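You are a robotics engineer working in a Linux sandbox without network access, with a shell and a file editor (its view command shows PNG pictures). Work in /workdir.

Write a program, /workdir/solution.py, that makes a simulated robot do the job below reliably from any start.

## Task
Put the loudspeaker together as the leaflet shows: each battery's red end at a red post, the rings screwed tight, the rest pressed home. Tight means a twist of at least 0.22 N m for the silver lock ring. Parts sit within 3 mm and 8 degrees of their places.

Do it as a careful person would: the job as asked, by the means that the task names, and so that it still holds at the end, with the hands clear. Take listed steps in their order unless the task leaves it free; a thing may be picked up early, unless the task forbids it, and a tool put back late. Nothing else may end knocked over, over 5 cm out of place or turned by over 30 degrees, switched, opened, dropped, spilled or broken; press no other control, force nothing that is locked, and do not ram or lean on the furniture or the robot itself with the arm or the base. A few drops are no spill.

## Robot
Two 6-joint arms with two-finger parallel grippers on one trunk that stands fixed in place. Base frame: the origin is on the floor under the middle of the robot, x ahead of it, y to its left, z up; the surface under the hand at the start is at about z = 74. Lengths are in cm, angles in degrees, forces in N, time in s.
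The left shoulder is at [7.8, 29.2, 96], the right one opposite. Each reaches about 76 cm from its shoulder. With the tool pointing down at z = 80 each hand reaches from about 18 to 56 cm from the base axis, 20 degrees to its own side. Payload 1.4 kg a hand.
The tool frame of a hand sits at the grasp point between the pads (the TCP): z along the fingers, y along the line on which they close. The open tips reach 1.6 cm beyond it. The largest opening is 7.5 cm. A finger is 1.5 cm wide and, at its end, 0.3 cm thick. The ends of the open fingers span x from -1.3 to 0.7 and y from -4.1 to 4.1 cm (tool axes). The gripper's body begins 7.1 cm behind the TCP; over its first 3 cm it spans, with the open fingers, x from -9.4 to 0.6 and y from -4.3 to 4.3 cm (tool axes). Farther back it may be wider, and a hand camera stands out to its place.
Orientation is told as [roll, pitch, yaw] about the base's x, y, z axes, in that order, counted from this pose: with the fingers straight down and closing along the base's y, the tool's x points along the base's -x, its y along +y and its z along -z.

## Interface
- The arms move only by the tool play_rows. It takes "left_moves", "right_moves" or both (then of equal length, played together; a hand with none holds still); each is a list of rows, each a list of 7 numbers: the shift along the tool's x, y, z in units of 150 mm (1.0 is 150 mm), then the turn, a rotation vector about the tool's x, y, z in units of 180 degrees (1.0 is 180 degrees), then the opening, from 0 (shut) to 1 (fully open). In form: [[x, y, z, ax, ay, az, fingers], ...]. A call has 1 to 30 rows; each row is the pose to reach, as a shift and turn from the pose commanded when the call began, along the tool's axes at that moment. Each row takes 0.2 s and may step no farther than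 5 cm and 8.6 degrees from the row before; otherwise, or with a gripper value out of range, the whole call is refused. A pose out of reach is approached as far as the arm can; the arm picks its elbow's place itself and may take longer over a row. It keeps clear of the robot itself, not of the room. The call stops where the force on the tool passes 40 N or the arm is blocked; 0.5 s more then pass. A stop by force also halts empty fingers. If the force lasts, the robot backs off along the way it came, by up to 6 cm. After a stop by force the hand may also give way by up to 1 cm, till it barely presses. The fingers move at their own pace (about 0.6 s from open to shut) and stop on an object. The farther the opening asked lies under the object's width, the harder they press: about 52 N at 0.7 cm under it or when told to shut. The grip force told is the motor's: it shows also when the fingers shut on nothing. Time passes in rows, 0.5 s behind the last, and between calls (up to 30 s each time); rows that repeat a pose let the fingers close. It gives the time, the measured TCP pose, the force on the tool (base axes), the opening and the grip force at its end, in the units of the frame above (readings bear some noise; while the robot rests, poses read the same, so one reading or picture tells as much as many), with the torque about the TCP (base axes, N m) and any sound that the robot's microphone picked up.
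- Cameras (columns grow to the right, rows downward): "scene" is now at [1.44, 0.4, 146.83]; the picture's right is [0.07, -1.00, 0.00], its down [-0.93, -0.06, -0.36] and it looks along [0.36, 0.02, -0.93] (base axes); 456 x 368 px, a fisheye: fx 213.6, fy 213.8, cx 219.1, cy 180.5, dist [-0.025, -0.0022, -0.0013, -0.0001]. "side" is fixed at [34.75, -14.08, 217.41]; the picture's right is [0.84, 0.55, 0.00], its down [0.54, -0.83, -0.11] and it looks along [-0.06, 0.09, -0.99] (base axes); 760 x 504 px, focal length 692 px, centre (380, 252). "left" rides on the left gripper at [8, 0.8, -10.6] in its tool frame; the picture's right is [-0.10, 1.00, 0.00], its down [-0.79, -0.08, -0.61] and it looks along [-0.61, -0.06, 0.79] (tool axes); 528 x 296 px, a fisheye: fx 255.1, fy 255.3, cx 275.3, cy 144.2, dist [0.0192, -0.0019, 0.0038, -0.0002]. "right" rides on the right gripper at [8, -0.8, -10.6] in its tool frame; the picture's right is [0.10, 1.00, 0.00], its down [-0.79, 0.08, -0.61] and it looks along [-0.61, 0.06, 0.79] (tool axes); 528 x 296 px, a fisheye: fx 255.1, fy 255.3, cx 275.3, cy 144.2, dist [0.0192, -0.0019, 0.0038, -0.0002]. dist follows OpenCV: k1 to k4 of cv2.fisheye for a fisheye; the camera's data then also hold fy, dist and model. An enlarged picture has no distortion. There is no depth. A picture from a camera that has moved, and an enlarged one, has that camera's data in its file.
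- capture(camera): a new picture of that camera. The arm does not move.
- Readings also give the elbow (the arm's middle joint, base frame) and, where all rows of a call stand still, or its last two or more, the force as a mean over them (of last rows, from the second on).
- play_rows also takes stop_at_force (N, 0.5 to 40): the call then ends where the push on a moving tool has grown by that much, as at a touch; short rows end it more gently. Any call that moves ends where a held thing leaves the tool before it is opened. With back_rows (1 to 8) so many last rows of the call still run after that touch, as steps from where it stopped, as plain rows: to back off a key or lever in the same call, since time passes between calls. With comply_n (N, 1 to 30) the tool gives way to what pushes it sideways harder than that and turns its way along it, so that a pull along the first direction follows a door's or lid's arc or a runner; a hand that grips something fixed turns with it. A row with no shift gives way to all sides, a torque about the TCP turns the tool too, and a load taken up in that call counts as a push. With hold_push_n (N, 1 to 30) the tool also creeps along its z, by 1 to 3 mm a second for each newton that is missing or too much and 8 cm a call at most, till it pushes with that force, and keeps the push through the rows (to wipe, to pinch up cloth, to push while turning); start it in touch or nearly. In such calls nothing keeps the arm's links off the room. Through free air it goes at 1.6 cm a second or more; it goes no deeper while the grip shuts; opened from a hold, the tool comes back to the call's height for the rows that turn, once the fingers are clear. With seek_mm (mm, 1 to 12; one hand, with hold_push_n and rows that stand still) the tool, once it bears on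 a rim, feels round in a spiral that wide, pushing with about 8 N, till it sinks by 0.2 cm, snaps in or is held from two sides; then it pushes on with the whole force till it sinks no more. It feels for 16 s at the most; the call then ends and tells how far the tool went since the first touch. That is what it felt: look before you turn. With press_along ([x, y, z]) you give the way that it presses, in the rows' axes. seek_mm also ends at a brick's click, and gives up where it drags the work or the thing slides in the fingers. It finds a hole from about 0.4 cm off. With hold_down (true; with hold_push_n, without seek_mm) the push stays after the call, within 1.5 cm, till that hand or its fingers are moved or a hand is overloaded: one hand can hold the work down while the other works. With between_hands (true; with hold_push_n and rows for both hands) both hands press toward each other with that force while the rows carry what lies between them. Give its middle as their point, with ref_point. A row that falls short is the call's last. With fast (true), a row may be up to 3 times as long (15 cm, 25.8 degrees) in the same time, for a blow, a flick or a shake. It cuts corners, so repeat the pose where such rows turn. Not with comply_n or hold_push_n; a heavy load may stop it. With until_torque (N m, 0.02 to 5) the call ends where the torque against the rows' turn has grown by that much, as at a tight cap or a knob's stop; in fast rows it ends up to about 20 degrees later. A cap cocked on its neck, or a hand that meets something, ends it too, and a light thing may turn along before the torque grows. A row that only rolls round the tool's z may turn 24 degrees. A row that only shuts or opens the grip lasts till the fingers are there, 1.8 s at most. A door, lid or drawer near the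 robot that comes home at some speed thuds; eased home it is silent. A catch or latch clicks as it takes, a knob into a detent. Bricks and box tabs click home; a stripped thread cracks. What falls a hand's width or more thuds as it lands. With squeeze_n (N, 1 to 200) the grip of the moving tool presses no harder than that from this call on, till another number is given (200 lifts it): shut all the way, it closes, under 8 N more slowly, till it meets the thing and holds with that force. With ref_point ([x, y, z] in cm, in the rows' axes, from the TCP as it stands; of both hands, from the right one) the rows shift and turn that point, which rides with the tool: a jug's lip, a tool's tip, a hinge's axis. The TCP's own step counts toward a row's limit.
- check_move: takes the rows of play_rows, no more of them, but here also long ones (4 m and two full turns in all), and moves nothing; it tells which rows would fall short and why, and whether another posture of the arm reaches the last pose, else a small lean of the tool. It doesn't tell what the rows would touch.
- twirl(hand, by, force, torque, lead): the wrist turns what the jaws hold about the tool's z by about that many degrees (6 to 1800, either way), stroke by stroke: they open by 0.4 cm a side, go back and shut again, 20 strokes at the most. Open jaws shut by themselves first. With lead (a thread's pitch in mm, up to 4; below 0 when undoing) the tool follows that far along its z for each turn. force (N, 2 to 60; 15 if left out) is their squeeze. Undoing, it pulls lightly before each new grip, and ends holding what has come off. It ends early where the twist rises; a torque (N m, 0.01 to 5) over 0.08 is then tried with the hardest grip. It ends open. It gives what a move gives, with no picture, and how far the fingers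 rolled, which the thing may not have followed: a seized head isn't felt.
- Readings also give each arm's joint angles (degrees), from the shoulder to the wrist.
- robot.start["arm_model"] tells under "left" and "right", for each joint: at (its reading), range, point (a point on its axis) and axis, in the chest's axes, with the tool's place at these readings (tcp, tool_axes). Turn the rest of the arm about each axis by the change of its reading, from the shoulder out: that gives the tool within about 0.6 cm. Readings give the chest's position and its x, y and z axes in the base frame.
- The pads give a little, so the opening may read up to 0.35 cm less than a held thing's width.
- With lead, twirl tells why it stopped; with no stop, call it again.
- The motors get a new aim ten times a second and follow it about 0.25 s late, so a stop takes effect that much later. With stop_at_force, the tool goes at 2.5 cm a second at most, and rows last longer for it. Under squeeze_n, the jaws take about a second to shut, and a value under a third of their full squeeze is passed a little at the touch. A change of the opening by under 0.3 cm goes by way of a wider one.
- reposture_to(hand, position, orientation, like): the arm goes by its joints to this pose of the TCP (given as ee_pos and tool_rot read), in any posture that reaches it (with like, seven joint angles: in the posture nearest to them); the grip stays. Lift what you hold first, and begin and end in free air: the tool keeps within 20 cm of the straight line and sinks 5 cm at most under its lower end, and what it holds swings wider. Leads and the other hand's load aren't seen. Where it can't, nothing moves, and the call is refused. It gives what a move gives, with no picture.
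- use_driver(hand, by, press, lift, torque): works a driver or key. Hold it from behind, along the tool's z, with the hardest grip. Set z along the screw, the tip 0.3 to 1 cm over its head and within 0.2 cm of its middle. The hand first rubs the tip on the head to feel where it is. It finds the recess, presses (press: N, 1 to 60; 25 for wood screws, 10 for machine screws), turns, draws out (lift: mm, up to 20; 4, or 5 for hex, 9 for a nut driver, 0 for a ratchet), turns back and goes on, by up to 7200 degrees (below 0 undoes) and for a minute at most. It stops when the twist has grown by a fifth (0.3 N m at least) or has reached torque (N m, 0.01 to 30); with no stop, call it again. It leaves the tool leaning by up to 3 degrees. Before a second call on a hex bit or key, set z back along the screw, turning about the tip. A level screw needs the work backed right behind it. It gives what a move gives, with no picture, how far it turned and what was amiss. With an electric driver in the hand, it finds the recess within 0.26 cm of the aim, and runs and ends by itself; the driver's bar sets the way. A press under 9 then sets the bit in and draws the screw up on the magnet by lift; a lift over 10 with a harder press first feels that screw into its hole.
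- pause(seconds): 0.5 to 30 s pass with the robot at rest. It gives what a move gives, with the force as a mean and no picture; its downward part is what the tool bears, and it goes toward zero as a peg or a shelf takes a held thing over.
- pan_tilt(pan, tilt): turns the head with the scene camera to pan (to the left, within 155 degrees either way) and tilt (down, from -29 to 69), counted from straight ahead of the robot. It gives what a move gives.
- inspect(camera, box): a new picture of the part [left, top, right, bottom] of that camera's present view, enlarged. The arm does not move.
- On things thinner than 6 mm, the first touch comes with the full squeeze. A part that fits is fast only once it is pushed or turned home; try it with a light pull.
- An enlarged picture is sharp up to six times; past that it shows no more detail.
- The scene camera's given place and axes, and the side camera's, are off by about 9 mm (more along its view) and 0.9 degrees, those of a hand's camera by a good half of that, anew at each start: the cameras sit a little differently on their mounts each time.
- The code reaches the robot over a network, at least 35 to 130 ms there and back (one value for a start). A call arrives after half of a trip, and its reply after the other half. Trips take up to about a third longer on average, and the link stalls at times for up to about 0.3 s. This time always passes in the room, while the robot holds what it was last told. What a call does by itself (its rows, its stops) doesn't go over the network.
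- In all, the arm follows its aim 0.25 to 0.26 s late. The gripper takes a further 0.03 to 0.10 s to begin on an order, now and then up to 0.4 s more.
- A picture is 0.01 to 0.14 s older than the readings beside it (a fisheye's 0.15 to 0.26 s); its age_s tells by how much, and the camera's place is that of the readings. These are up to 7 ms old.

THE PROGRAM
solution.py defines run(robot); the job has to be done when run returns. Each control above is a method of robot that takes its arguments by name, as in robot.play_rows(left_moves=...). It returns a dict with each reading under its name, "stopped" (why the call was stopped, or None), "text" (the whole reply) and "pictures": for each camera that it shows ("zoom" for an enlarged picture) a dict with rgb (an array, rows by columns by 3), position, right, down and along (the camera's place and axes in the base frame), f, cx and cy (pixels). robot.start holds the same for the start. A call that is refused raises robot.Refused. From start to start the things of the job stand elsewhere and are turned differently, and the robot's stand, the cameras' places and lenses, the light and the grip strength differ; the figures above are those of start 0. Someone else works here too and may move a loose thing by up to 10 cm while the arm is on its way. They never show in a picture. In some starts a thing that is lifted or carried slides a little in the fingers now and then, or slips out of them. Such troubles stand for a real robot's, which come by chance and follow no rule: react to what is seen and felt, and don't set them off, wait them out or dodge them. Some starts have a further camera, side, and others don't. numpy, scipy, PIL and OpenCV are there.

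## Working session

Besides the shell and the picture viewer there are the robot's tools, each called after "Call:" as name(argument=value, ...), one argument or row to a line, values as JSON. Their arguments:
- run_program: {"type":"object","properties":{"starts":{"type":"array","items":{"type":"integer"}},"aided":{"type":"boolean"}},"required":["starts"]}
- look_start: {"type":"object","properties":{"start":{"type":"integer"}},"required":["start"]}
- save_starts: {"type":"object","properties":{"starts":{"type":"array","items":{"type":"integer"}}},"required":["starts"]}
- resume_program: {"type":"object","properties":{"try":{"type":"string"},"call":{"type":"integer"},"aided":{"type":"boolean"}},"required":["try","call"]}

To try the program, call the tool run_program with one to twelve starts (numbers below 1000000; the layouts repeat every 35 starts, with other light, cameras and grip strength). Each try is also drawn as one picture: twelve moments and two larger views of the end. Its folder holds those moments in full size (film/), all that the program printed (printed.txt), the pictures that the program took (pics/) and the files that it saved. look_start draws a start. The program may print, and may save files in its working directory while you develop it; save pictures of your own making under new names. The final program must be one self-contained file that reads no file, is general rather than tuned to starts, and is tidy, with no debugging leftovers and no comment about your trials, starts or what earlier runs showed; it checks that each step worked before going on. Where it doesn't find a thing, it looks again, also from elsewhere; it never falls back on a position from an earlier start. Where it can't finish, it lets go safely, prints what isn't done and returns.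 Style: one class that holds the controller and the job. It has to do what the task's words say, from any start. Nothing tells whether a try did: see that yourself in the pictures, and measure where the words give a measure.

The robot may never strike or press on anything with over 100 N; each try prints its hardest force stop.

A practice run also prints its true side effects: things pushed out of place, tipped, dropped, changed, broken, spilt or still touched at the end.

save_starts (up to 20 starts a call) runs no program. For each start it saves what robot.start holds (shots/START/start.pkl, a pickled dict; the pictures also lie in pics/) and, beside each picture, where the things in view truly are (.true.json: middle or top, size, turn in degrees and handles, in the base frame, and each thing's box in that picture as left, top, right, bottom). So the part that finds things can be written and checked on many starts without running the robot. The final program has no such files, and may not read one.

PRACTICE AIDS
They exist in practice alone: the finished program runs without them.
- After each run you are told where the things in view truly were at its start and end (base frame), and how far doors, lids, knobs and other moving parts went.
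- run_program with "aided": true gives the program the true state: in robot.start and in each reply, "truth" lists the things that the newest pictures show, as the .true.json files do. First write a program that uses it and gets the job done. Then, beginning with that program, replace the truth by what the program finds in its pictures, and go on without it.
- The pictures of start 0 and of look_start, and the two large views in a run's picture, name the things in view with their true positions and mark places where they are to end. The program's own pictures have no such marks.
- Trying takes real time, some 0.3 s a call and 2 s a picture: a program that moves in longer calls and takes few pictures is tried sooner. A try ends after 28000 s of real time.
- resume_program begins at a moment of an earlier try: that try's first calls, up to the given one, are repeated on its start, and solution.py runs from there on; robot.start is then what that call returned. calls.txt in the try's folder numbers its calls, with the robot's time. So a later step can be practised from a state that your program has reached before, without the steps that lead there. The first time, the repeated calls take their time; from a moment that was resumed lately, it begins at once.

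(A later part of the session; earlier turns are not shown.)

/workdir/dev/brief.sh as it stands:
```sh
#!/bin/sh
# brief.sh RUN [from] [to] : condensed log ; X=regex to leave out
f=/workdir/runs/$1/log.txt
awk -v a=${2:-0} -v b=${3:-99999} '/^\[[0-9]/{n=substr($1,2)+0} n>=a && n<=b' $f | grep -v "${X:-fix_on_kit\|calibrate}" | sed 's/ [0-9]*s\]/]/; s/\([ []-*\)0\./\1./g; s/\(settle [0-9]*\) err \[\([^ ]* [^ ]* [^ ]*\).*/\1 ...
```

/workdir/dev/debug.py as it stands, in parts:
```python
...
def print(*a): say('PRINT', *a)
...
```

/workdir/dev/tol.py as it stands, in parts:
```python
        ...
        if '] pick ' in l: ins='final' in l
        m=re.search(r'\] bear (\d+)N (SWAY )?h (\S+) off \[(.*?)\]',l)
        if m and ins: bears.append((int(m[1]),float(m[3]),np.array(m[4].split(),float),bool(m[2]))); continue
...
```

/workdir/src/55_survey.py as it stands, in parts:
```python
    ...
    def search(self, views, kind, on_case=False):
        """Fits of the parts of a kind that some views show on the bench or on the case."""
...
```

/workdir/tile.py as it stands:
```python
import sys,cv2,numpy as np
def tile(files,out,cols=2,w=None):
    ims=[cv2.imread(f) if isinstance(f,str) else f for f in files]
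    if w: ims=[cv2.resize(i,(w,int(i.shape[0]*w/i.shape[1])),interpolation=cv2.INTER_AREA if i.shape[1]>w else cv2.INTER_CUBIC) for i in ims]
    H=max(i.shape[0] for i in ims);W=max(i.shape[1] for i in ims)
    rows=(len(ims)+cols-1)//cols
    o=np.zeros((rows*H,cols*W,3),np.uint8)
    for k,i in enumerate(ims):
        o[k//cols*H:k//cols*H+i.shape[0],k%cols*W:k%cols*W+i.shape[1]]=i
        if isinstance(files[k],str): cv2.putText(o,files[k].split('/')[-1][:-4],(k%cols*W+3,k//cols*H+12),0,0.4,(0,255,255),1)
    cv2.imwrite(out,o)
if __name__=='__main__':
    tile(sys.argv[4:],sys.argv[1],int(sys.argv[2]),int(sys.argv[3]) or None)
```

```bash
cd /workdir; python3 tile.py v.png 4 400 runs/021_start37/f0{59,61,73,76,78,81,85,88}.jpg; W=150 dev/brief.sh 021_start37 300 490 | grep -v "settle\|renew" | head -90
```

```text
[303] fix_in_hand #90 sup .92 m .90/1 baffle w 4.73 change [-.35 .06 .03 -.65 .11 .83]
[303] pick right cost 5.6 w 4.73 final from [.1 -.1 3.7] tilt 2 pick lean 38 roll -1 yaw -1 place lean 36 roll 0 yaw -0
[305] observe #92 sup .87 m .87/1 OFF [-.43 -.26 3.26 -.87 1.13 -.06] T [-.3 -.3 3.2] tilt 1 yaw -89.0
[312] observe #94 sup .86 m .86/1 OFF [.03 .2 3.14 .49 .08 .21] T [.1 .2 3.1] tilt 1 yaw -89.0
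[318] observe #96 sup .84 m .83/1 OFF [.23 .1 3.41 .51 -.3 -.16] T [.3 .1 3.4] tilt 1 yaw -89.0
[320] bear 0N h 2.19 off [.32 .19] F [7. 5. .]
[321] bear 0N h 2.06 off [.35 .2] F [8. 5. 2.]
[322] bear 0N h 2.05 off [.37 .18] F [-. . .]
[323] bear 2N h 1.90 off [.28 .08] F [1. 2. 3.]
[324] bear 2N h 1.64 off [.14 -.01] F [1. . 5.]
[325] bear 2N h 1.50 off [.09 -.01] F [-1. -1. 4.]
[326] bear 2N h 1.47 off [.08 -.01] F [-2. -. 4.]
[327] bear 1N SWAY h 1.14 off [.29 -.9] F [-2. -2. 2.]
[328] bear 2N h .97 off [.4 -.78] F [-2. -1. 6.]
[329] bear 2N h .97 off [.41 -.77] F [-3. -3. 4.]
[330] bear 1N SWAY h 1.00 off [.67 -.89] F [-10. -7. 2.]
[331] bear 4N h .78 off [.38 -1.] F [-1. -1. 7.]
[332] bear 4N h .73 off [.36 -.97] F [-1. -. 8.]
[333] bear 3N SWAY h .27 off [.98 -1.11] F [5. 3. 6.]
[334] bear 4N h .23 off [.9 -1.12] F [1. -. 7.]
[337] fix_in_hand #97 sup .86 m .84/1 baffle w 4.73 change [-. .02 -.03 -.47 6.4 .04]
[337] observe #99 sup .92 m .90/1 OFF [1.29 -1.39 .43 -1.5 4.03 -1.66] T [1.3 -1.4 .3] tilt 4 yaw -91.0
[345] observe #101 sup .92 m .91/1 OFF [.18 .23 3.2 1.34 .19 .39] T [.1 .2 3.2] tilt 2 yaw -89.0
[352] observe #103 sup .92 m .91/1 OFF [.25 -.11 3.23 .86 .34 -.01] T [.1 -.2 3.2] tilt 1 yaw -90.0
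[359] observe #105 sup .92 m .91/1 OFF [.25 .13 3.3 1.03 .16 .22] T [.2 .1 3.3] tilt 1 yaw -90.0
[361] bear 0N h 2.22 off [.33 .41] F [7. 4. 1.]
[362] bear 2N h 2.02 off [.28 .21] F [2. 1. 4.]
[363] bear 2N h 1.96 off [.19 .3] F [2. . 3.]
[364] bear 1N SWAY h 1.33 off [.09 -1.24] F [-3. -2. 1.]
[365] bear 2N h .82 off [.5 -.65] F [1. -1. 4.]
[366] bear 2N h .80 off [.49 -.64] F [-1. -. 4.]
[367] bear 1N SWAY h .86 off [.52 -.46] F [-8. -6. 1.]
[368] bear 4N h .71 off [.4 -.51] F [-2. -1. 7.]
[369] bear 4N h .69 off [.43 -.5] F [. -. 8.]
[370] bear 3N SWAY h .42 off [.79 -1.28] F [-2. -2. 6.]
[371] bear 4N h .37 off [.76 -1.26] F [-. -1. 8.]
[372] bear 3N SWAY h .41 off [.81 -1.01] F [-1. -1. 6.]
[375] fix_in_hand #106 sup .84 m .83/1 baffle w 4.73 change [.04 .01 -.06 .06 4.79 .09]
[375] observe #108 sup .91 m .89/1 OFF [1.08 -1.29 .57 -1.66 2.49 -2.] T [1. -1.3 .5] tilt 3 yaw -92.0
[385] observe #110 sup .93 m .93/1 OFF [.29 .39 3.57 1.61 -.91 .54] T [.2 .4 3.5] tilt 2 yaw -89.0
[388] observe #112 sup .93 m .93/1 OFF [.24 .2 3.25 1.43 -.65 -.01] T [.2 .2 3.2] tilt 2 yaw -90.0
[390] bear 0N h 2.47 off [-.15 .25] F [-8. -6. .]
[391] bear 2N h 2.36 off [-.01 -.03] F [-8. -6. 3.]
[392] bear 2N h 2.24 off [-.16 .17] F [-2. -2. 5.]
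[393] bear 2N h 2.22 off [-.02 -.03] F [-2. -1. 5.]
[394] bear 1N SWAY h 1.36 off [-.06 -1.04] F [-7. -6. 1.]
[395] bear 2N h .77 off [.39 -.62] F [1. . 4.]
[396] bear 2N h .68 off [.4 -.56] F [1. . 5.]
[397] bear 1N SWAY h .73 off [.67 -.76] F [1. -. 2.]
[398] bear 4N h .51 off [.47 -.84] F [. -1. 6.]
[399] bear 4N h .46 off [.47 -.84] F [-2. -3. 7.]
[400] bear 3N SWAY h .42 off [.69 -1.08] F [-1. -3. 6.]
[403] fix_in_hand #113 sup .84 m .84/1 baffle w 4.73 change [.03 . -.04 .01 3.36 .14]
[403] observe #115 sup .92 m .91/1 OFF [1.09 -1.35 .47 -1.96 1.54 -2.02] T [1. -1.3 .4] tilt 2 yaw -92.0
[413] observe #117 sup .94 m .94/1 OFF [-.07 .23 3.27 1.51 -.49 .68] T [-.1 .3 3.2] tilt 2 yaw -89.0
[418] observe #119 sup .94 m .93/1 OFF [.12 -.03 3.3 .93 -.89 -.01] T [.1 . 3.3] tilt 2 yaw -90.0
[420] bear 0N h 2.34 off [.03 .16] F [-8. -5. 1.]
[421] bear 2N h 2.26 off [.02 -.01] F [-1. -. 5.]
[422] bear 1N SWAY h 1.76 off [-.04 -.66] F [-4. -4. 1.]
[423] bear 2N h 1.17 off [-. -.53] F [-2. -2. 4.]
[424] bear 2N h .98 off [.26 -.31] F [-2. -2. 4.]
[425] bear 2N h .88 off [.35 -.3] F [-3. -3. 4.]
[426] bear 1N SWAY h .73 off [.55 -.97] F [-. -3. .]
[427] bear 4N h .43 off [.61 -.92] F [-2. -2. 6.]
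[428] bear 4N h .37 off [.63 -.9] F [-1. -2. 6.]
[429] bear 3N SWAY h .32 off [.76 -.98] F [1. -. 5.]
[432] fix_in_hand #120 sup .84 m .84/1 baffle w 4.73 change [-.01 -.01 -.01 -.05 .38 -.07]
[432] observe #122 sup .90 m .90/1 OFF [.99 -1.33 .38 -1.63 -1.8 -2.07] T [1. -1.3 .4] tilt 2 yaw -92.0
[439] observe #124 sup .93 m .93/1 OFF [.11 .21 3.28 .7 -.38 .18] T [.1 .3 3.3] tilt 1 yaw -90.0
[441] bear 0N h 2.36 off [-.04 .12] F [1. 1. 2.]
[442] bear 2N h 2.25 off [.01 -.03] F [1. 2. 6.]
[443] bear 2N h 2.23 off [-.09 .09] F [-. -1. 4.]
[444] bear 1N SWAY h 1.94 off [.25 -1.06] F [-1. -. 1.]
[445] bear 2N h 1.24 off [-.11 -.72] F [-. -1. 4.]
[446] bear 2N h .97 off [.22 -.45] F [1. -1. 4.]
[447] bear 2N h .91 off [.27 -.41] F [2. -1. 4.]
[448] bear 1N SWAY h .72 off [.55 -.99] F [. -4. 1.]
[449] bear 2N h .62 off [.54 -.98] F [1. -2. 4.]
[450] bear 1N SWAY h .67 off [.65 -.9] F [-4. -6. 2.]
[451] bear 4N h .54 off [.57 -.9] F [-4. -3. 6.]
[452] bear 4N h .49 off [.63 -.86] F [. -2. 7.]
[453] bear 3N SWAY h .31 off [.69 -1.22] F [-1. -2. 5.]
[454] bear 4N h .26 off [.69 -1.22] F [-2. -3. 7.]
[456] observe #126 sup .90 m .89/1 OFF [.96 -1.32 .48 -1.65 -1.39 -2.25] T [.9 -1.3 .4] tilt 2 yaw -92.0
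[464] observe #128 sup .93 m .93/1 OFF [.19 .2 3.35 .9 -.51 .33] T [.1 .3 3.3] tilt 1 yaw -90.0
[468] observe #130 sup .93 m .93/1 OFF [.3 .01 3.36 .53 -.75 -.09] T [.2 .1 3.3] tilt 1 yaw -90.0
[470] bear 0N h 2.39 off [.1 .1] F [. . 1.]
[471] bear 2N h 2.25 off [.06 -.05] F [1. 1. 4.]
[472] bear 2N h 2.28 off [.03 .] F [. 1. 4.]
[473] bear 1N SWAY h 1.84 off [.07 -.92] F [. . 1.]
```

View /workdir/v.png

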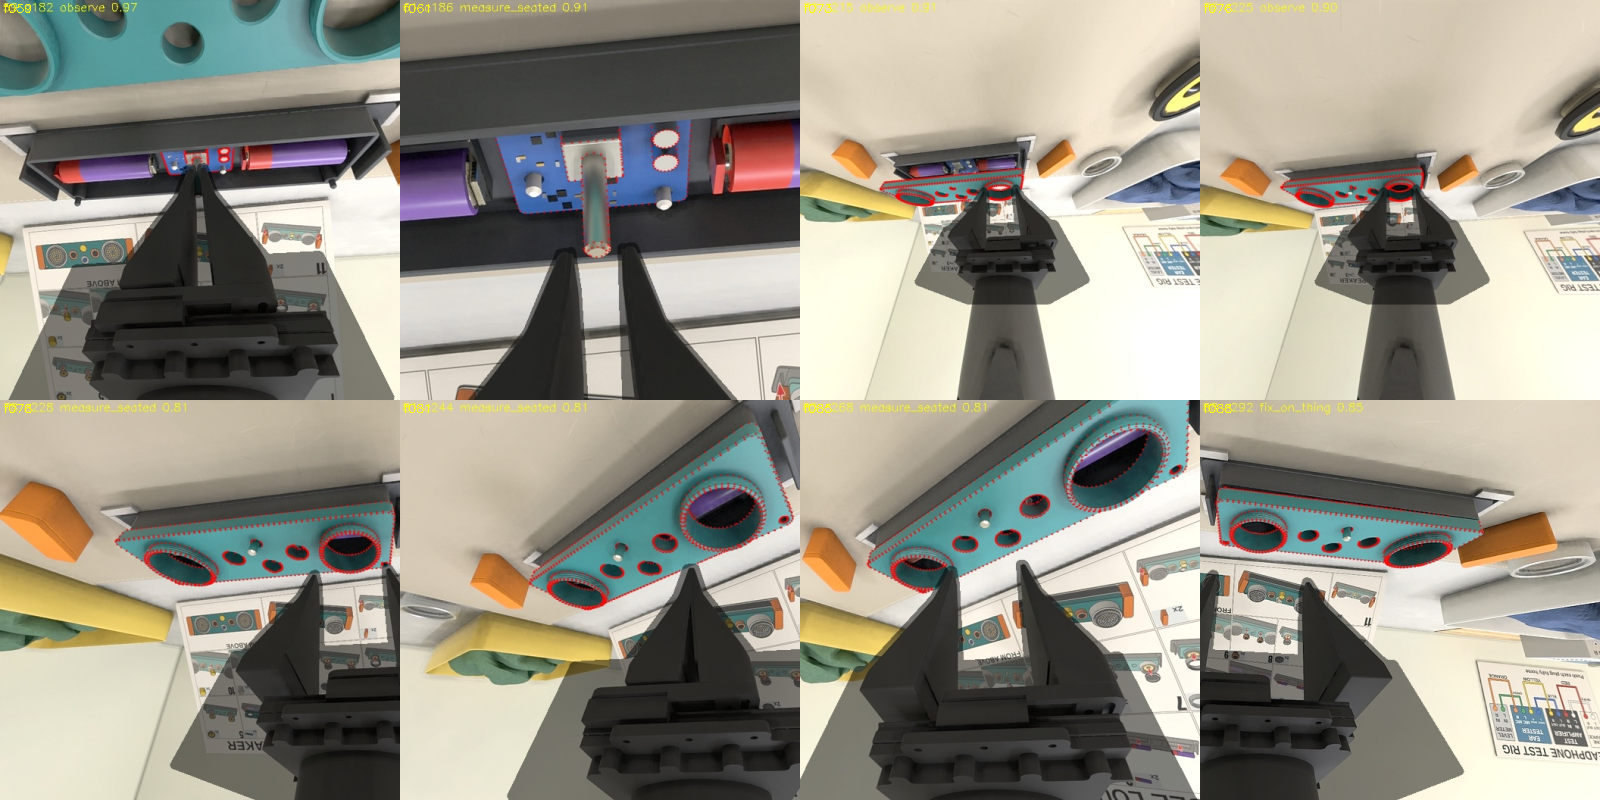

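```bash
cd /workdir; cat > dev/desc.py <<'EOF'
"""desc.py RUNPREFIX kind [maxchars]: condensed contact sequences of a kind's steps"""
import sys, re, glob
kind = sys.argv[2]; mx = int(sys.argv[3]) if len(sys.argv) > 3 else 600
for d in sorted(glob.glob(f'/workdir/runs/{sys.argv[1]}*')):
    on, out = False, []
    for l in open(d + '/log.txt'):
        if 'STEP' in l:
            if out: print(d[-11:], ' '.join(out)[:mx]); out = []
            on = f' {kind} ' in l
            continue
        if not on: continue
        l = re.sub(r'([ \[]-?)0\.', r'\1.', l)
        if m := re.search(r'bear (\d+)N (SWAY )?h (\S+) off \[(.*?)\]', l): out.append(f"{m[1]}{'W' if m[2] else 'N'}{m[3]}({m[4].replace(' ', ',')})" if '-o' in sys.argv else f"{m[1]}{'W' if m[2] else 'N'}{m[3]}")
        elif m := re.search(r'observe .*OFF \[(.*?)\] T \[(.*?)\] tilt (\d+)', l):
            v = m[1].split()
            s = f"|O {' '.join(v[:3])} r{' '.join(v[3:])}|"
            if out and out[-1].startswith('|O') and len(out) > 1 and not out[-2][0].isdigit(): out[-1] = s
            else: out.append(s)
        elif m := re.search(r'\] pick (\w+).*place (.*)', l): out.append(f"PICK {m[1][0]} {m[2].replace('lean ','').replace('roll ','').replace('yaw ','')}")
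        elif m := re.search(r'heard: (.*)', l): out.append(m[1].upper())
        elif m := re.search(r'Setback: the (.*)\.', l): out.append('<' + m[1] + '>')
        elif m := re.search(r'measure_seated.* (\[.*?\]) snapped \w+ (T.*) yaw', l): out.append(f'M{m[1]}{m[2]}')
    if out: print(d[-11:], ' '.join(out)[:mx])
EOF
python3 dev/desc.py 021 baffle 520 -o
```

```text
021_start36 PICK l 27 0 0 |O -.15 -.05 2.71 r-.49 -1.09 -.12| 0N1.28(-.13,.15) 0N.52(-.21,-.) 0N.42(-.06,.01) 2N-.06(-.04,.1) 2N-.22(.02,.08) SNAP 2N-.32(.02,-.01) M[.04 -.1 .61]T [-. . -.] tilt 0
021_start37 PICK l 27 0 -0 |O .15 -.08 3.13 r-.68 -.47 -.04| 0N2.20(-.14,-.12) 2N2.14(-.13,.04) 1W2.07(-.02,-.12) 4N.56(-.33,.35) 4N.11(-.46,.15) 4N.04(-.37,.31) |O -.14 .16 .31 r-.03 -5.73 -.37| M[.2 .33 6.48]T [-.4 .1 .3] tilt 7 0N.57(.19,.03) 2N.43(.09,.02) 2N.38(.07,.03) 4N.38(.09,.) 7N.38(.03,.04) 10N.39(.02,.) 14N.40(.02,.06) M[.24 .34 5.96]T [-.4 .1 .3] tilt 7 0N.43(.23,-.07) 2N.35(.13,-.14) 4N.30(.13,-.08) 7N.26(.09,-.08) 10N.27(.04,-.13) 14N.32(.04,-.15) <case is not recognised> M[.07 .24 2.32]T [-.1 . .4] tilt 2 0N.2
021_start38 PICK r 36 0 15 |O .08 .1 3.11 r1.22 -.83 .18| 0N2.13(.03,.31) 2N2.09(.,.18) 1W2.12(.28,-.07) 4N.63(-.44,-.29) 4N-.28(-.46,-.42) 4N-.32(-.52,-.32) |O -.58 -.49 .3 r.96 -3.76 -1.04| |O -.19 -.07 2.46 r1.7 -2.34 -.12| 0N2.82(-.24,.06) 2N2.22(-.9,-.27) 2N2.13(-.63,-.12) 1W4.83(.47,.44) <case is not recognised> 0N.61(-.02,.05) 0N.30(-.07,-.01) 0N.21(.1,.06) 2N-.04(-.03,-.04) 2N-.09(-.1,.02) PICK l 45 0 -0 |O .17 -.06 3.24 r-.86 -1.29 -.19| 0N2.31(.16,-.14) 2N2.28(.05,-.04) 1W2.30(-.37,-.86) |O -.62 -1.03 2.32 r-1.03 1.2
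021_start39 PICK l 27 0 1 |O -.03 .04 2.98 r.06 -.95 .03| 0N1.58(-.12,.16) 0N1.32(.,.01) 0N.99(.04,.08) 0N.84(-.02,-.05) 0N.80(.15,.01) 2N.53(.01,.19) 2N.46(.,.18) 1W.26(.1,.07) 2N.12(.,.07) SNAP 2N-.08(-.01,.02) M[.03 -.11 .47]T [. . -.] tilt 0
021_start40 PICK r 9 0 -0 |O .31 .15 3.51 r.02 -.06 .01| 0N1.04(-.22,-.11) 0N.81(-.17,-.12) 0N.73(-.25,-.03) 2N.71(-.19,-.24) 1W.61(-.05,-.03) SNAP 4N.03(.05,-.12) M[.06 .08 .67]T [. . -.] tilt 0
021_start42 PICK r -0 0 -0 |O .4 .15 3.58 r.1 -.19 -.1| 0N.78(-.15,.05) 0N.33(-.02,-.02) 0N.25(-.01,.06) 2N.10(-.01,-.05) 2N.08(-.01,-.04) 4N.06(-.03,-.12) SNAP M[.04 .06 .46]T [. . -.] tilt 0
021_start43 PICK l 27 0 -0 |O .15 -.08 3.09 r-1.16 -.06 -.23| 0N1.33(-.07,-.05) 0N1.06(-.05,.04) 0N.96(-.06,-.01) 2N.48(-.16,.11) 2N.41(-.13,.13) 1W.50(.16,-.08) 4N.34(.06,.07) 4N.29(.06,.09) |O .32 .05 .51 r.09 -1.47 -.99| |O .18 -.06 3.13 r.17 -.68 .05| 0N2.29(.05,.01) 2N1.19(-.52,.29) 2N.43(-.34,.13) 2N.38(-.24,.13) 1W.21(-.04,-.04) 2N.02(-.12,.06) 2N-.07(-.03,.08) 4N-.12(-.13,.01) SNAP M[.09 -.03 .97]T [-. -. -.] tilt 0
021_start44 PICK l 9 0 30 |O .19 -.08 3.01 r.38 -1.11 .14| 0N2.18(.17,.03) 2N1.45(-.39,.38) 2N.67(-.07,.25) 2N.42(.,-.04) 2N.05(.04,.05) 2N-.05(-.01,-.) SNAP 2N-.09(.04,.03) M[.02 .01 1.2]T [. .1 -.] tilt 0
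021_start48 PICK l 27 0 -0 |O .33 .1 3.69 r.98 .05 .24| 0N.90(-.17,.16) 0N.37(.08,.02) 0N.24(.08,.07) 0N.22(.08,.04) 2N.03(.03,.24) 2N-.04(.01,.08) SNAP 4N-.23(.09,.3) M[.05 -.09 .91]T [. . -.] tilt 0
021_start49 PICK r 27 0 -0 |O .39 .08 3.61 r.61 -1. .11| 0N1.62(-.03,.01) 0N1.43(-.01,-.04) 0N1.40(-.04,-.) 2N.63(-.21,-.09) 2N.54(-.14,-.15) 1W.31(.03,.05) 2N.14(-.05,-.02) 2N.08(-.07,.) 4N.01(-.04,-.15) |O .06 . .08 r.15 -.39 .05| M[.1 .04 1.77]T [. . .1] tilt 0 0N.10(.07,-.12) 2N.02(.03,-.05) SNAP 4N-.10(-.03,-.1) M[.07 .01 .15]T [. . -.] tilt 0
021_start51 PICK l 9 0 -1 |O .1 -.12 3.05 r-1.01 -.83 -.1| 0N2.27(-.16,.07) 2N2.28(-.21,.04) 1W1.62(-.19,.33) 2N.78(-.1,.25) 2N.12(.1,.19) SNAP 2N-.09(.12,.14) M[.05 .03 .71]T [. . -.] tilt 0
```

```bash
cd /workdir; python3 dev/desc.py 021 grille 1500 -o
```

```text
021_start36 PICK l 24 0 -20 |O .34 -.07 1.44 r-.27 -.25 .19| 0N.47(.02,-.06) 2N.32(-.14,.01) 2N.28(-.09,.11) 4N.23(-.16,-.) |O -.04 .08 .33 r-.12 -.28 .21| M[.08 -.03 .42]T [. . .17] tilt 0 SNAP M[.11 -.04 .51]T [. . .07] tilt 0
021_start36 PICK r 30 0 10 |O .16 .02 1.15 r1.52 -1.34 .68| 0N.42(.42,.19) 2N.41(.36,.14) 4N.38(.32,.16) |O .52 . .45 r.18 -1.04 -.14| |O .24 -.01 1.16 r.42 -.74 -.13| 0N.40(.18,.) 2N.34(.14,-.02) 4N.32(.08,.03) |O .19 -.08 .44 r-.03 -.61 -.19| |O .26 .04 1.07 r.13 -.45 -.11| 0N.43(.,-.04) 2N.41(-.01,-.03) 4N.37(-.05,.) |O .14 -.01 .46 r-.18 .01 -.16| |O .02 .07 1.41 r-.33 .49 .24| 0N.46(.14,-.01) 2N.35(.04,.03) 2N.32(.07,-.07) 4N.32(.01,.01) |O -.04 . .45 r-.12 -.34 -.01| |O .07 .15 .86 r-.05 -.16 .08| 0N.38(.18,.09) 2N.31(.13,.09) 4N.32(.11,.07) |O .14 .24 .35 r.24 -.47 .09| <grille is not in its place> PICK r 30 0 50 |O .25 .09 1.36 r1.58 1. .07| 0N.73(.08,.19) 2N.63(.09,.08) 2N.61(.07,.13) 1W.41(-.17,.08) 2N.36(-.13,-.12) 4N.34(-.25,.)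 |O -.17 .01 .33 r.17 .29 -.18| <grille is not in its place> M[.1 .02 14.]T [-.3 .6 .27] tilt 13 0N.40(.42,-.35) 2N.21(.56,-.45) 2N.18(.55,-.43) 4N.15(.49,-.46) 7N.13(.59,-.64) 10N.07(.75,-.68) 14N-.34(1.18,-.9) 14N-.59(1.34,-1.03) 14N-.63(1.34,-1.08) <grille is not in its place> PICK r 36 0 -20 |O .25 .15 1.25 r1.59 -.12 .56| 0N.76(.16,.21) 2N.71(.12,.17) 1W.61(.14,.25) |O .13 .39 .68 r1. -.58 -.1| |O .07 .19 1.33 r.48 -.38 -.39| 0N.72(.29,.08) 2N.64(.25,.06) 1W.55(.34,.17) |O .15 .37 .68 r.84 -1.02 -.4| |O .12 .12 1.24 r-.37 -.29 -.17| 0N.70(.18,.06) 2N.60(.11,.06) 2N.58(.12,.06) 1W.60(.2,.14) |O .18 .32 .76 r.77 -.56 -.13| |O .12 .03 1.33 r-.31 .01 -.34| 0N.83(.32,.07) 2N.73(.27,-.03) 1W.82(.28,.06) |O .21 .05 .83 r.04 -.95 -.47| |O .11 .31 1. r.35 -
021_start39 PICK l 30 0 -29 |O .16 -.08 1.03 r-.18 -.49 -.08| 0N.19(.06,-.04) 2N.13(.02,.02) 4N.14(-.02,.03) |O .04 -.05 .21 r-.24 -.19 -.04| M[.12 .15 .37]T [. . .17] tilt 0 SNAP M[.1 -.08 .62]T [. . .07] tilt 0
021_start39 PICK r 30 0 21 |O .2 .02 1.13 r-.07 -.51 .12| 0N.41(.15,.04) 2N.32(.14,-.06) 4N.34(.03,.03) |O .25 .05 .34 r.14 -.45 .12| <grille is not in its place> <grille cannot be gripped as it lies> <grille cannot be gripped as it lies> <grille cannot be gripped as it lies> <grille is not where it was> <grille is not where it was> <grille cannot be gripped as it lies> <grille cannot be gripped as it lies> <grille is not where it was> <grille cannot be gripped as it lies> <grille cannot be gripped as it lies> <grille cannot be gripped as it lies> <grille is not where it was>
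021_start40 PICK l -6 0 60 |O .31 -.25 1.31 r-.17 -.1 .02| 0N.11(.07,.03) 2N-.10(-.07,.) 2N-.11(-.05,-.) 4N-.12(-.04,-.05) |O -.01 .01 .08 r.11 -.1 -.04| SNAP M[.06 -.01 .56]T [. -. .07] tilt 0
021_start40 PICK r 6 0 -0 |O .31 .11 1.27 r.42 -.3 -.21| SNAP 0N.00(.02,.09) POP |O .03 -. -.03 r.12 .13 -.14| SNAP M[.07 -.13 .54]T [. . .07] tilt 0
021_start42 PICK r -36 0 150 |O .12 .25 1.21 r.38 -.92 .1| 0N.16(.14,-.1) 2N.05(.04,-.09) 2N.04(.06,-.09) 4N.03(-.01,-.09) |O .02 . .09 r-.92 -1.25 .35| M[.09 .28 4.25]T [. . .17] tilt 0 SNAP 0N.16(-.05,.07) M[.11 -. .5]T [. . .07] tilt 0
021_start42 <grille cannot be gripped as it lies> <arm was stopped> <arm was stopped> <arm was stopped> <grille cannot be gripped as it lies> <arm was stopped> <arm was stopped> <arm was stopped> <arm was stopped> <arm was stopped> <arm was stopped> <arm was stopped> <arm was stopped> <arm was stopped>
021_start43 PICK l 24 0 -20 |O .27 -.04 1.14 r-.1 -.36 .11| 0N.26(.06,.) 2N.18(-.06,-.07) 4N.17(-.08,.08) |O .02 .04 .28 r-.05 -.17 .12| M[.1 .13 .47]T [-. . .17] tilt 0 SNAP M[.05 .03 .42]T [-. . .07] tilt 0
021_start43 PICK r 30 0 30 |O .28 .1 1.5 r1.17 -.67 .37| 0N.26(-.04,.22) 2N.08(-.06,.02) 2N.06(-.08,.11) 4N.07(-.12,.04) SNAP POP M[.12 .12 .43]T [-. -. .17] tilt 0 SNAP 0N.35(.2,-.01) M[.05 -.04 .12]T [-. -. .07] tilt 0
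021_start44 PICK l 6 0 -120 |O .02 -.08 1.24 r-1.58 -.02 -.11| 0N.13(-.02,-.04) 2N.09(-.02,.01) 4N.06(-.09,-.12) |O .02 -.01 .18 r-.03 -.08 .14| M[.05 .14 .2]T [.1 . .17] tilt 0 SNAP 0N.29(.1,.18) M[.04 .01 .24]T [. . .07] tilt 0
021_start44 PICK r 24 0 10 |O .31 .26 1.8 r.39 -.88 .48| 0N.28(.1,-.02) 2N.12(-.06,.07) 2N.11(.02,-.04) 4N.13(-.05,.02) |O . .03 .18 r-.07 -.14 .34| M[.04 .02 .41]T [. .1 .17] tilt 0 SNAP M[.07 -.11 .31]T [. . .07] tilt 0
021_start48 PICK l 24 0 -20 |O .22 -.17 1.21 r-.45 -1.73 -.06| 0N.32(.06,-.01) 2N.25(.04,-.03) 4N.20(.03,-.03) |O -. -.05 .31 r-.33 -.54 -.03| M[.11 .12 .62]T [.1 .1 .17] tilt 0 SNAP M[.13 -.02 .54]T [.1 .1 .07] tilt 0
021_start48 PICK l 42 0 -20 |O .2 .04 1.29 r-.3 -1.93 .25| 0N.28(.04,-.03) 2N.24(.1,.03) 4N.15(.14,-.04) |O .01 -.01 .39 r-.43 -.41 -.12| M[.06 -.1 .44]T [. . .17] tilt 0 SNAP M[.11 -.01 .19]T [. .1 .07] tilt 0
021_start49 PICK l 30 0 -20 |O .21 -.16 1.43 r-1.57 -.6 -.01| 0N.23(-.04,-.17) 2N.10(-.01,.05) 2N.06(-.11,-.12) 4N.05(-.05,.02) |O .01 -.02 .1 r-.27 -.17 .19| M[.08 .08 .67]T [. -. .17] tilt 0 SNAP M[.09 -.03 .45]T [. -. .07] tilt 0
021_start49 PICK r 24 0 10 |O .21 .1 1.04 r.12 -.98 -.01| 0N.22(.03,-.01) 2N.16(.02,.02) 4N.13(.,.02) |O .02 .05 .33 r-.18 -.26 -.05| M[.04 .08 .43]T [. -. .17] tilt 0 SNAP M[.06 -.08 .37]T [. -. .07] tilt 0
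021_start51 PICK l 6 0 -131 |O -.11 .09 .83 r-.62 -.39 .12| 0N.19(.01,.) SNAP 2N.08(-.02,.04) M[.08 .05 .31]T [. . .07] tilt 0
021_start51 <grip on the grille missed> PICK l -30 0 -171 |O .09 -.25 1.39 r-.7 -2.3 .17| 0N.20(.22,-.04) 2N.09(.12,-.17) 2N.09(.2,-.11) 4N.05(.13,-.11) |O .21 -.12 .26 r-.34 -1.39 .09| M[.14 .15 1.69]T [.3 -.2 .17] tilt 9 0N.34(-.15,-.16) 2N.15(.01,.1) 2N.12(-.13,-.06) 4N.10(-.12,.02) 7N.08(-.2,-.05) 10N.09(-.21,-.02) 14N.11(-.18,-.03) M[.36 .08 10.16]T [.3 -.2 .17] tilt 10 0N.44(.13,-.03) 2N.27(-.04,-.09) 2N.24(.03,-.01) 1W.35(.09,-.05) 4N.26(.04,-.04) 3W.29(.11,-.08) 7N.26(.03,-.11) 6W.26(.07,-.07) 10N.26(.05,-.07) 9W.25(.02,-.1) 14N.26(.01,-.11) 13W.25(-.05,-.03) 19N.27(-.,-.) M[.4 .2 10.87]T [.3 -.3 .17] tilt 10 <grille does not sit right> M[.14 .35 10.14]T [.3 -.3 .17] tilt 10 0N.20(.02,-.05) 2N.12(-.05,.07) 4N.11(-.02,-.05) 7N.12(-.07,.04) 10N.10(-.09,-.02) 14N.11(-.12,.01) M[.17 .29 10.05]T [.3 -.3 .17] tilt 10 0N.10(.01,.09) 2N.01(-.02,.07) 1W-.06(-.37,.49) 4N-.09(-.35,.42) 3W-.10(-.35,.41) 7N-.08(-.36,.4) 6W-.07(-.35,.39) 10N-.09(-.39,.38) 9W-.08(-.37,.39) 14N-.05(-.37,.38) 13W-.06(-.38,.38) 19N-.05(-.44,.36) 18W-.05(-.45,.41) M[.19 .3 8.38]T [.2 -.3 .17] tilt 10 <grille does not sit right> <grip on the grille missed> M[.18 .28 7.05]T [.2 .2 .17] tilt 8 0N.32(.03,.11) 2N.25(.03,.13) 4N.23(.,.1) 7N.27(-.01,.08) 10N.29(-.05,.1) 14N.29(-.05,.11) M[.38 .11 7.64]T [.2 .2 .17] tilt 8 0N.29(.14,.03) 2N.26(.09,.05) 1W.29(.11,-.) 4N.24(.1,-.01) 3W.25(.09,-.) 7N.23(.09,-.01) 6W.23(.06,-.04) 10N.21(.02,-.04) 9W.20(.03,-.06) 14N.21(.01,-.02) 13W.21(-.01,-.05) 19N.25(-.03,-.04) 18W.26(-.09,
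```

```bash
cd /workdir; W=200 X=calibrate dev/brief.sh 021_start39 600 660; grep -E "^(62[0-9]|63[0-2]) " runs/021_start39/joints.txt | cut -c1-260
```

```text
[602] fix_on_thing #181 sup .73 m .71/43 grille change [-.29 -.72 .33 -.1 -2.68 -1.08] tilt 17 T [.67 .24 .26] tilt 18 yaw 168.0
[604] fix_on_thing #182 sup .75 m .75/8 grille change [.04 -.08 .03 .01 .07 -.22] tilt 17 T [.68 .24 .27] tilt 18 yaw 168.0
[605] settle 1 -.19 -.01 -.17
[607] settle 1 -.01 -.12 -.05
[611] fix_in_hand #183 sup .77 m .76/1 grille w 4.59 change [-.13 .01 -.06 -.86 . .87]
[611] pick right cost 11.6 w 4.7 final from [-21.3 -30.4 -.2] tilt 17 pick lean 13 roll 3 yaw -108 place lean 30 roll 0 yaw 21
[614] fix_on_kit #184 sup .75 m .73/11 right jump [.03 -.11 .22 -.25 .07 -.31]
[614] observe #185 sup .83 m .82/1 OFF [-.4 -.23 1.61 -.51 .76 -.06] T [-.4 -.2 1.47] tilt 1 yaw -42.0
[617] settle 3 .01 -.01 -.01
[618] fix_on_kit #186 sup .76 m .71/11 right jump [-.12 .18 -.07 .01 .07 .1]
[618] observe #187 sup .77 m .77/1 OFF [.09 .25 1.13 .6 -.22 .43] T [.1 .3 1.07] tilt 0 yaw -42.0
[620] settle 2 -.02 -.01 -.07
[621] fix_on_kit #188 sup .75 m .74/11 right jump [.02 -.06 -.01 -.03 . .02]
[621] observe #189 sup .74 m .74/1 OFF [.2 .02 1.13 -.07 -.51 .12] T [.2 -. 1.07] tilt 0 yaw -42.0
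[623] bear 0N h .41 off [.15 .04] F [9. 4. 3.]
[624] bear 2N h .32 off [.14 -.06] F [-. -. 6.]
[625] bear 4N h .34 off [.03 .03] F [2. . 8.]
[627] fix_on_kit #190 sup .76 m .75/11 right jump [.08 -.04 -.01 .07 -.02 -.01]
[627] observe #191 sup .77 m .77/1 OFF [.25 .05 .34 .14 -.45 .12] T [.3 .1 .37] tilt 0 yaw -42.0
[630] fix_on_kit #192 sup .75 m .73/11 right jump [-.04 -.09 -.02 .1 .03 -.06]
[631] measure_seated #193 sup .36 m .33/15 X
[631] PRINT Setback: the grille is not in its place.
[640] search_bench missing [] WRONG grille [5.8 -8.4 .8] d 7.2 tilt 9/0
[640] survey grille [array([5.8, -8.4, .8])] cpu 7
[640] choose X
[640] PRINT Setback: the grille cannot be gripped as it lies.
[644] search_bench missing [] WRONG grille [5.8 -8.4 .8] d 7.2 tilt 9/0
[644] survey grille [array([5.8, -8.4, .8])] cpu 13
[644] choose X
[644] PRINT Setback: the grille cannot be gripped as it lies.
[648] search_bench missing [] WRONG grille [5.9 -8.4 .8] d 7.2 tilt 9/0
[648] survey grille [array([5.9, -8.4, .8])] cpu 14
[648] choose X
[648] PRINT Setback: the grille cannot be gripped as it lies.
[652] search_bench missing [] WRONG grille [4.6 -8. 2.4] d 5.2 tilt 92/0
[652] survey grille [array([4.6, -8. , 2.4])] cpu 15
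[652] choose right cost 18.4 w 4.4 STOPOVER ROUGH from [4.6 -8. 2.4] tilt 92 pick lean 32 roll 11 yaw -8 place False cpu 3
[654] fix_on_thing #194 sup .66 m .62/37 X
[654] pick X
[654] PRINT Setback: the grille is not where it was.
620 r stroke 3 from [ 22.06  59.53 -37.98 -46.9    9.49  17.7 ] first [ 0.01  0.02 -0.11  0.08 -2.15 -0.05] aim [ 0.01  0.02 -0.11  0.08 -0.01 -0.05] got [ 0.01 -0.07  0.1  -0.07 -0.49 -0.  ] F [-0.  2.  0.]
622 r drive 4 from [ 22.07  59.47 -37.88 -46.96   8.99  17.7 ] first [ 0.01  1.97 -0.11  0.08 -0.02 -0.05] aim [ 0.01  2.67 -0.11  0.08 -0.02 -0.05] got [-0.04  0.87 -0.2   0.16  0.01 -0.  ] F [-7. -2.  4.]
623 r bear 3 from [ 22.03  60.34 -38.09 -46.81   9.01  17.7 ] first [ 0.08  0.41  1.18 -1.18  0.18 -0.32] aim [ 0.11 -0.98  2.25 -2.29  0.4  -0.59] got [ 0.01 -0.55  1.19 -1.38  0.2  -0.1 ] F [9. 4. 3.]
624 r bear 3 from [ 22.04  59.78 -36.9  -48.19   9.21  17.6 ] first [ 0.09  0.94  1.26  0.2  -0.17 -0.44] aim [ 0.08  2.3   1.45  1.32 -0.54 -0.39] got [-0.02  0.16 -0.02  0.04 -0.21  0.01] F [-0. -0.  6.]
625 r bear 3 from [ 22.02  59.94 -36.92 -48.14   9.    17.6 ] first [ 0.12  2.67  1.81  1.63 -0.35 -0.4 ] aim [ 0.14  3.2   2.15  1.98 -0.38 -0.4 ] got [ 0.15 -0.12  0.28 -0.1  -0.11 -0.  ] F [2. 0. 8.]
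629 r drive 5 from [ 21.92  59.89 -36.99 -48.49   8.21  17.8 ] first [ 0.01 -1.81 -1.52  1.77 -0.02 -0.05] aim [ 0.38 -2.58 -4.31  5.33 -0.56 -0.58] got [-0.02 -0.63 -3.68  4.59 -0.11  0.  ] F [-1. -0. -3.]
```

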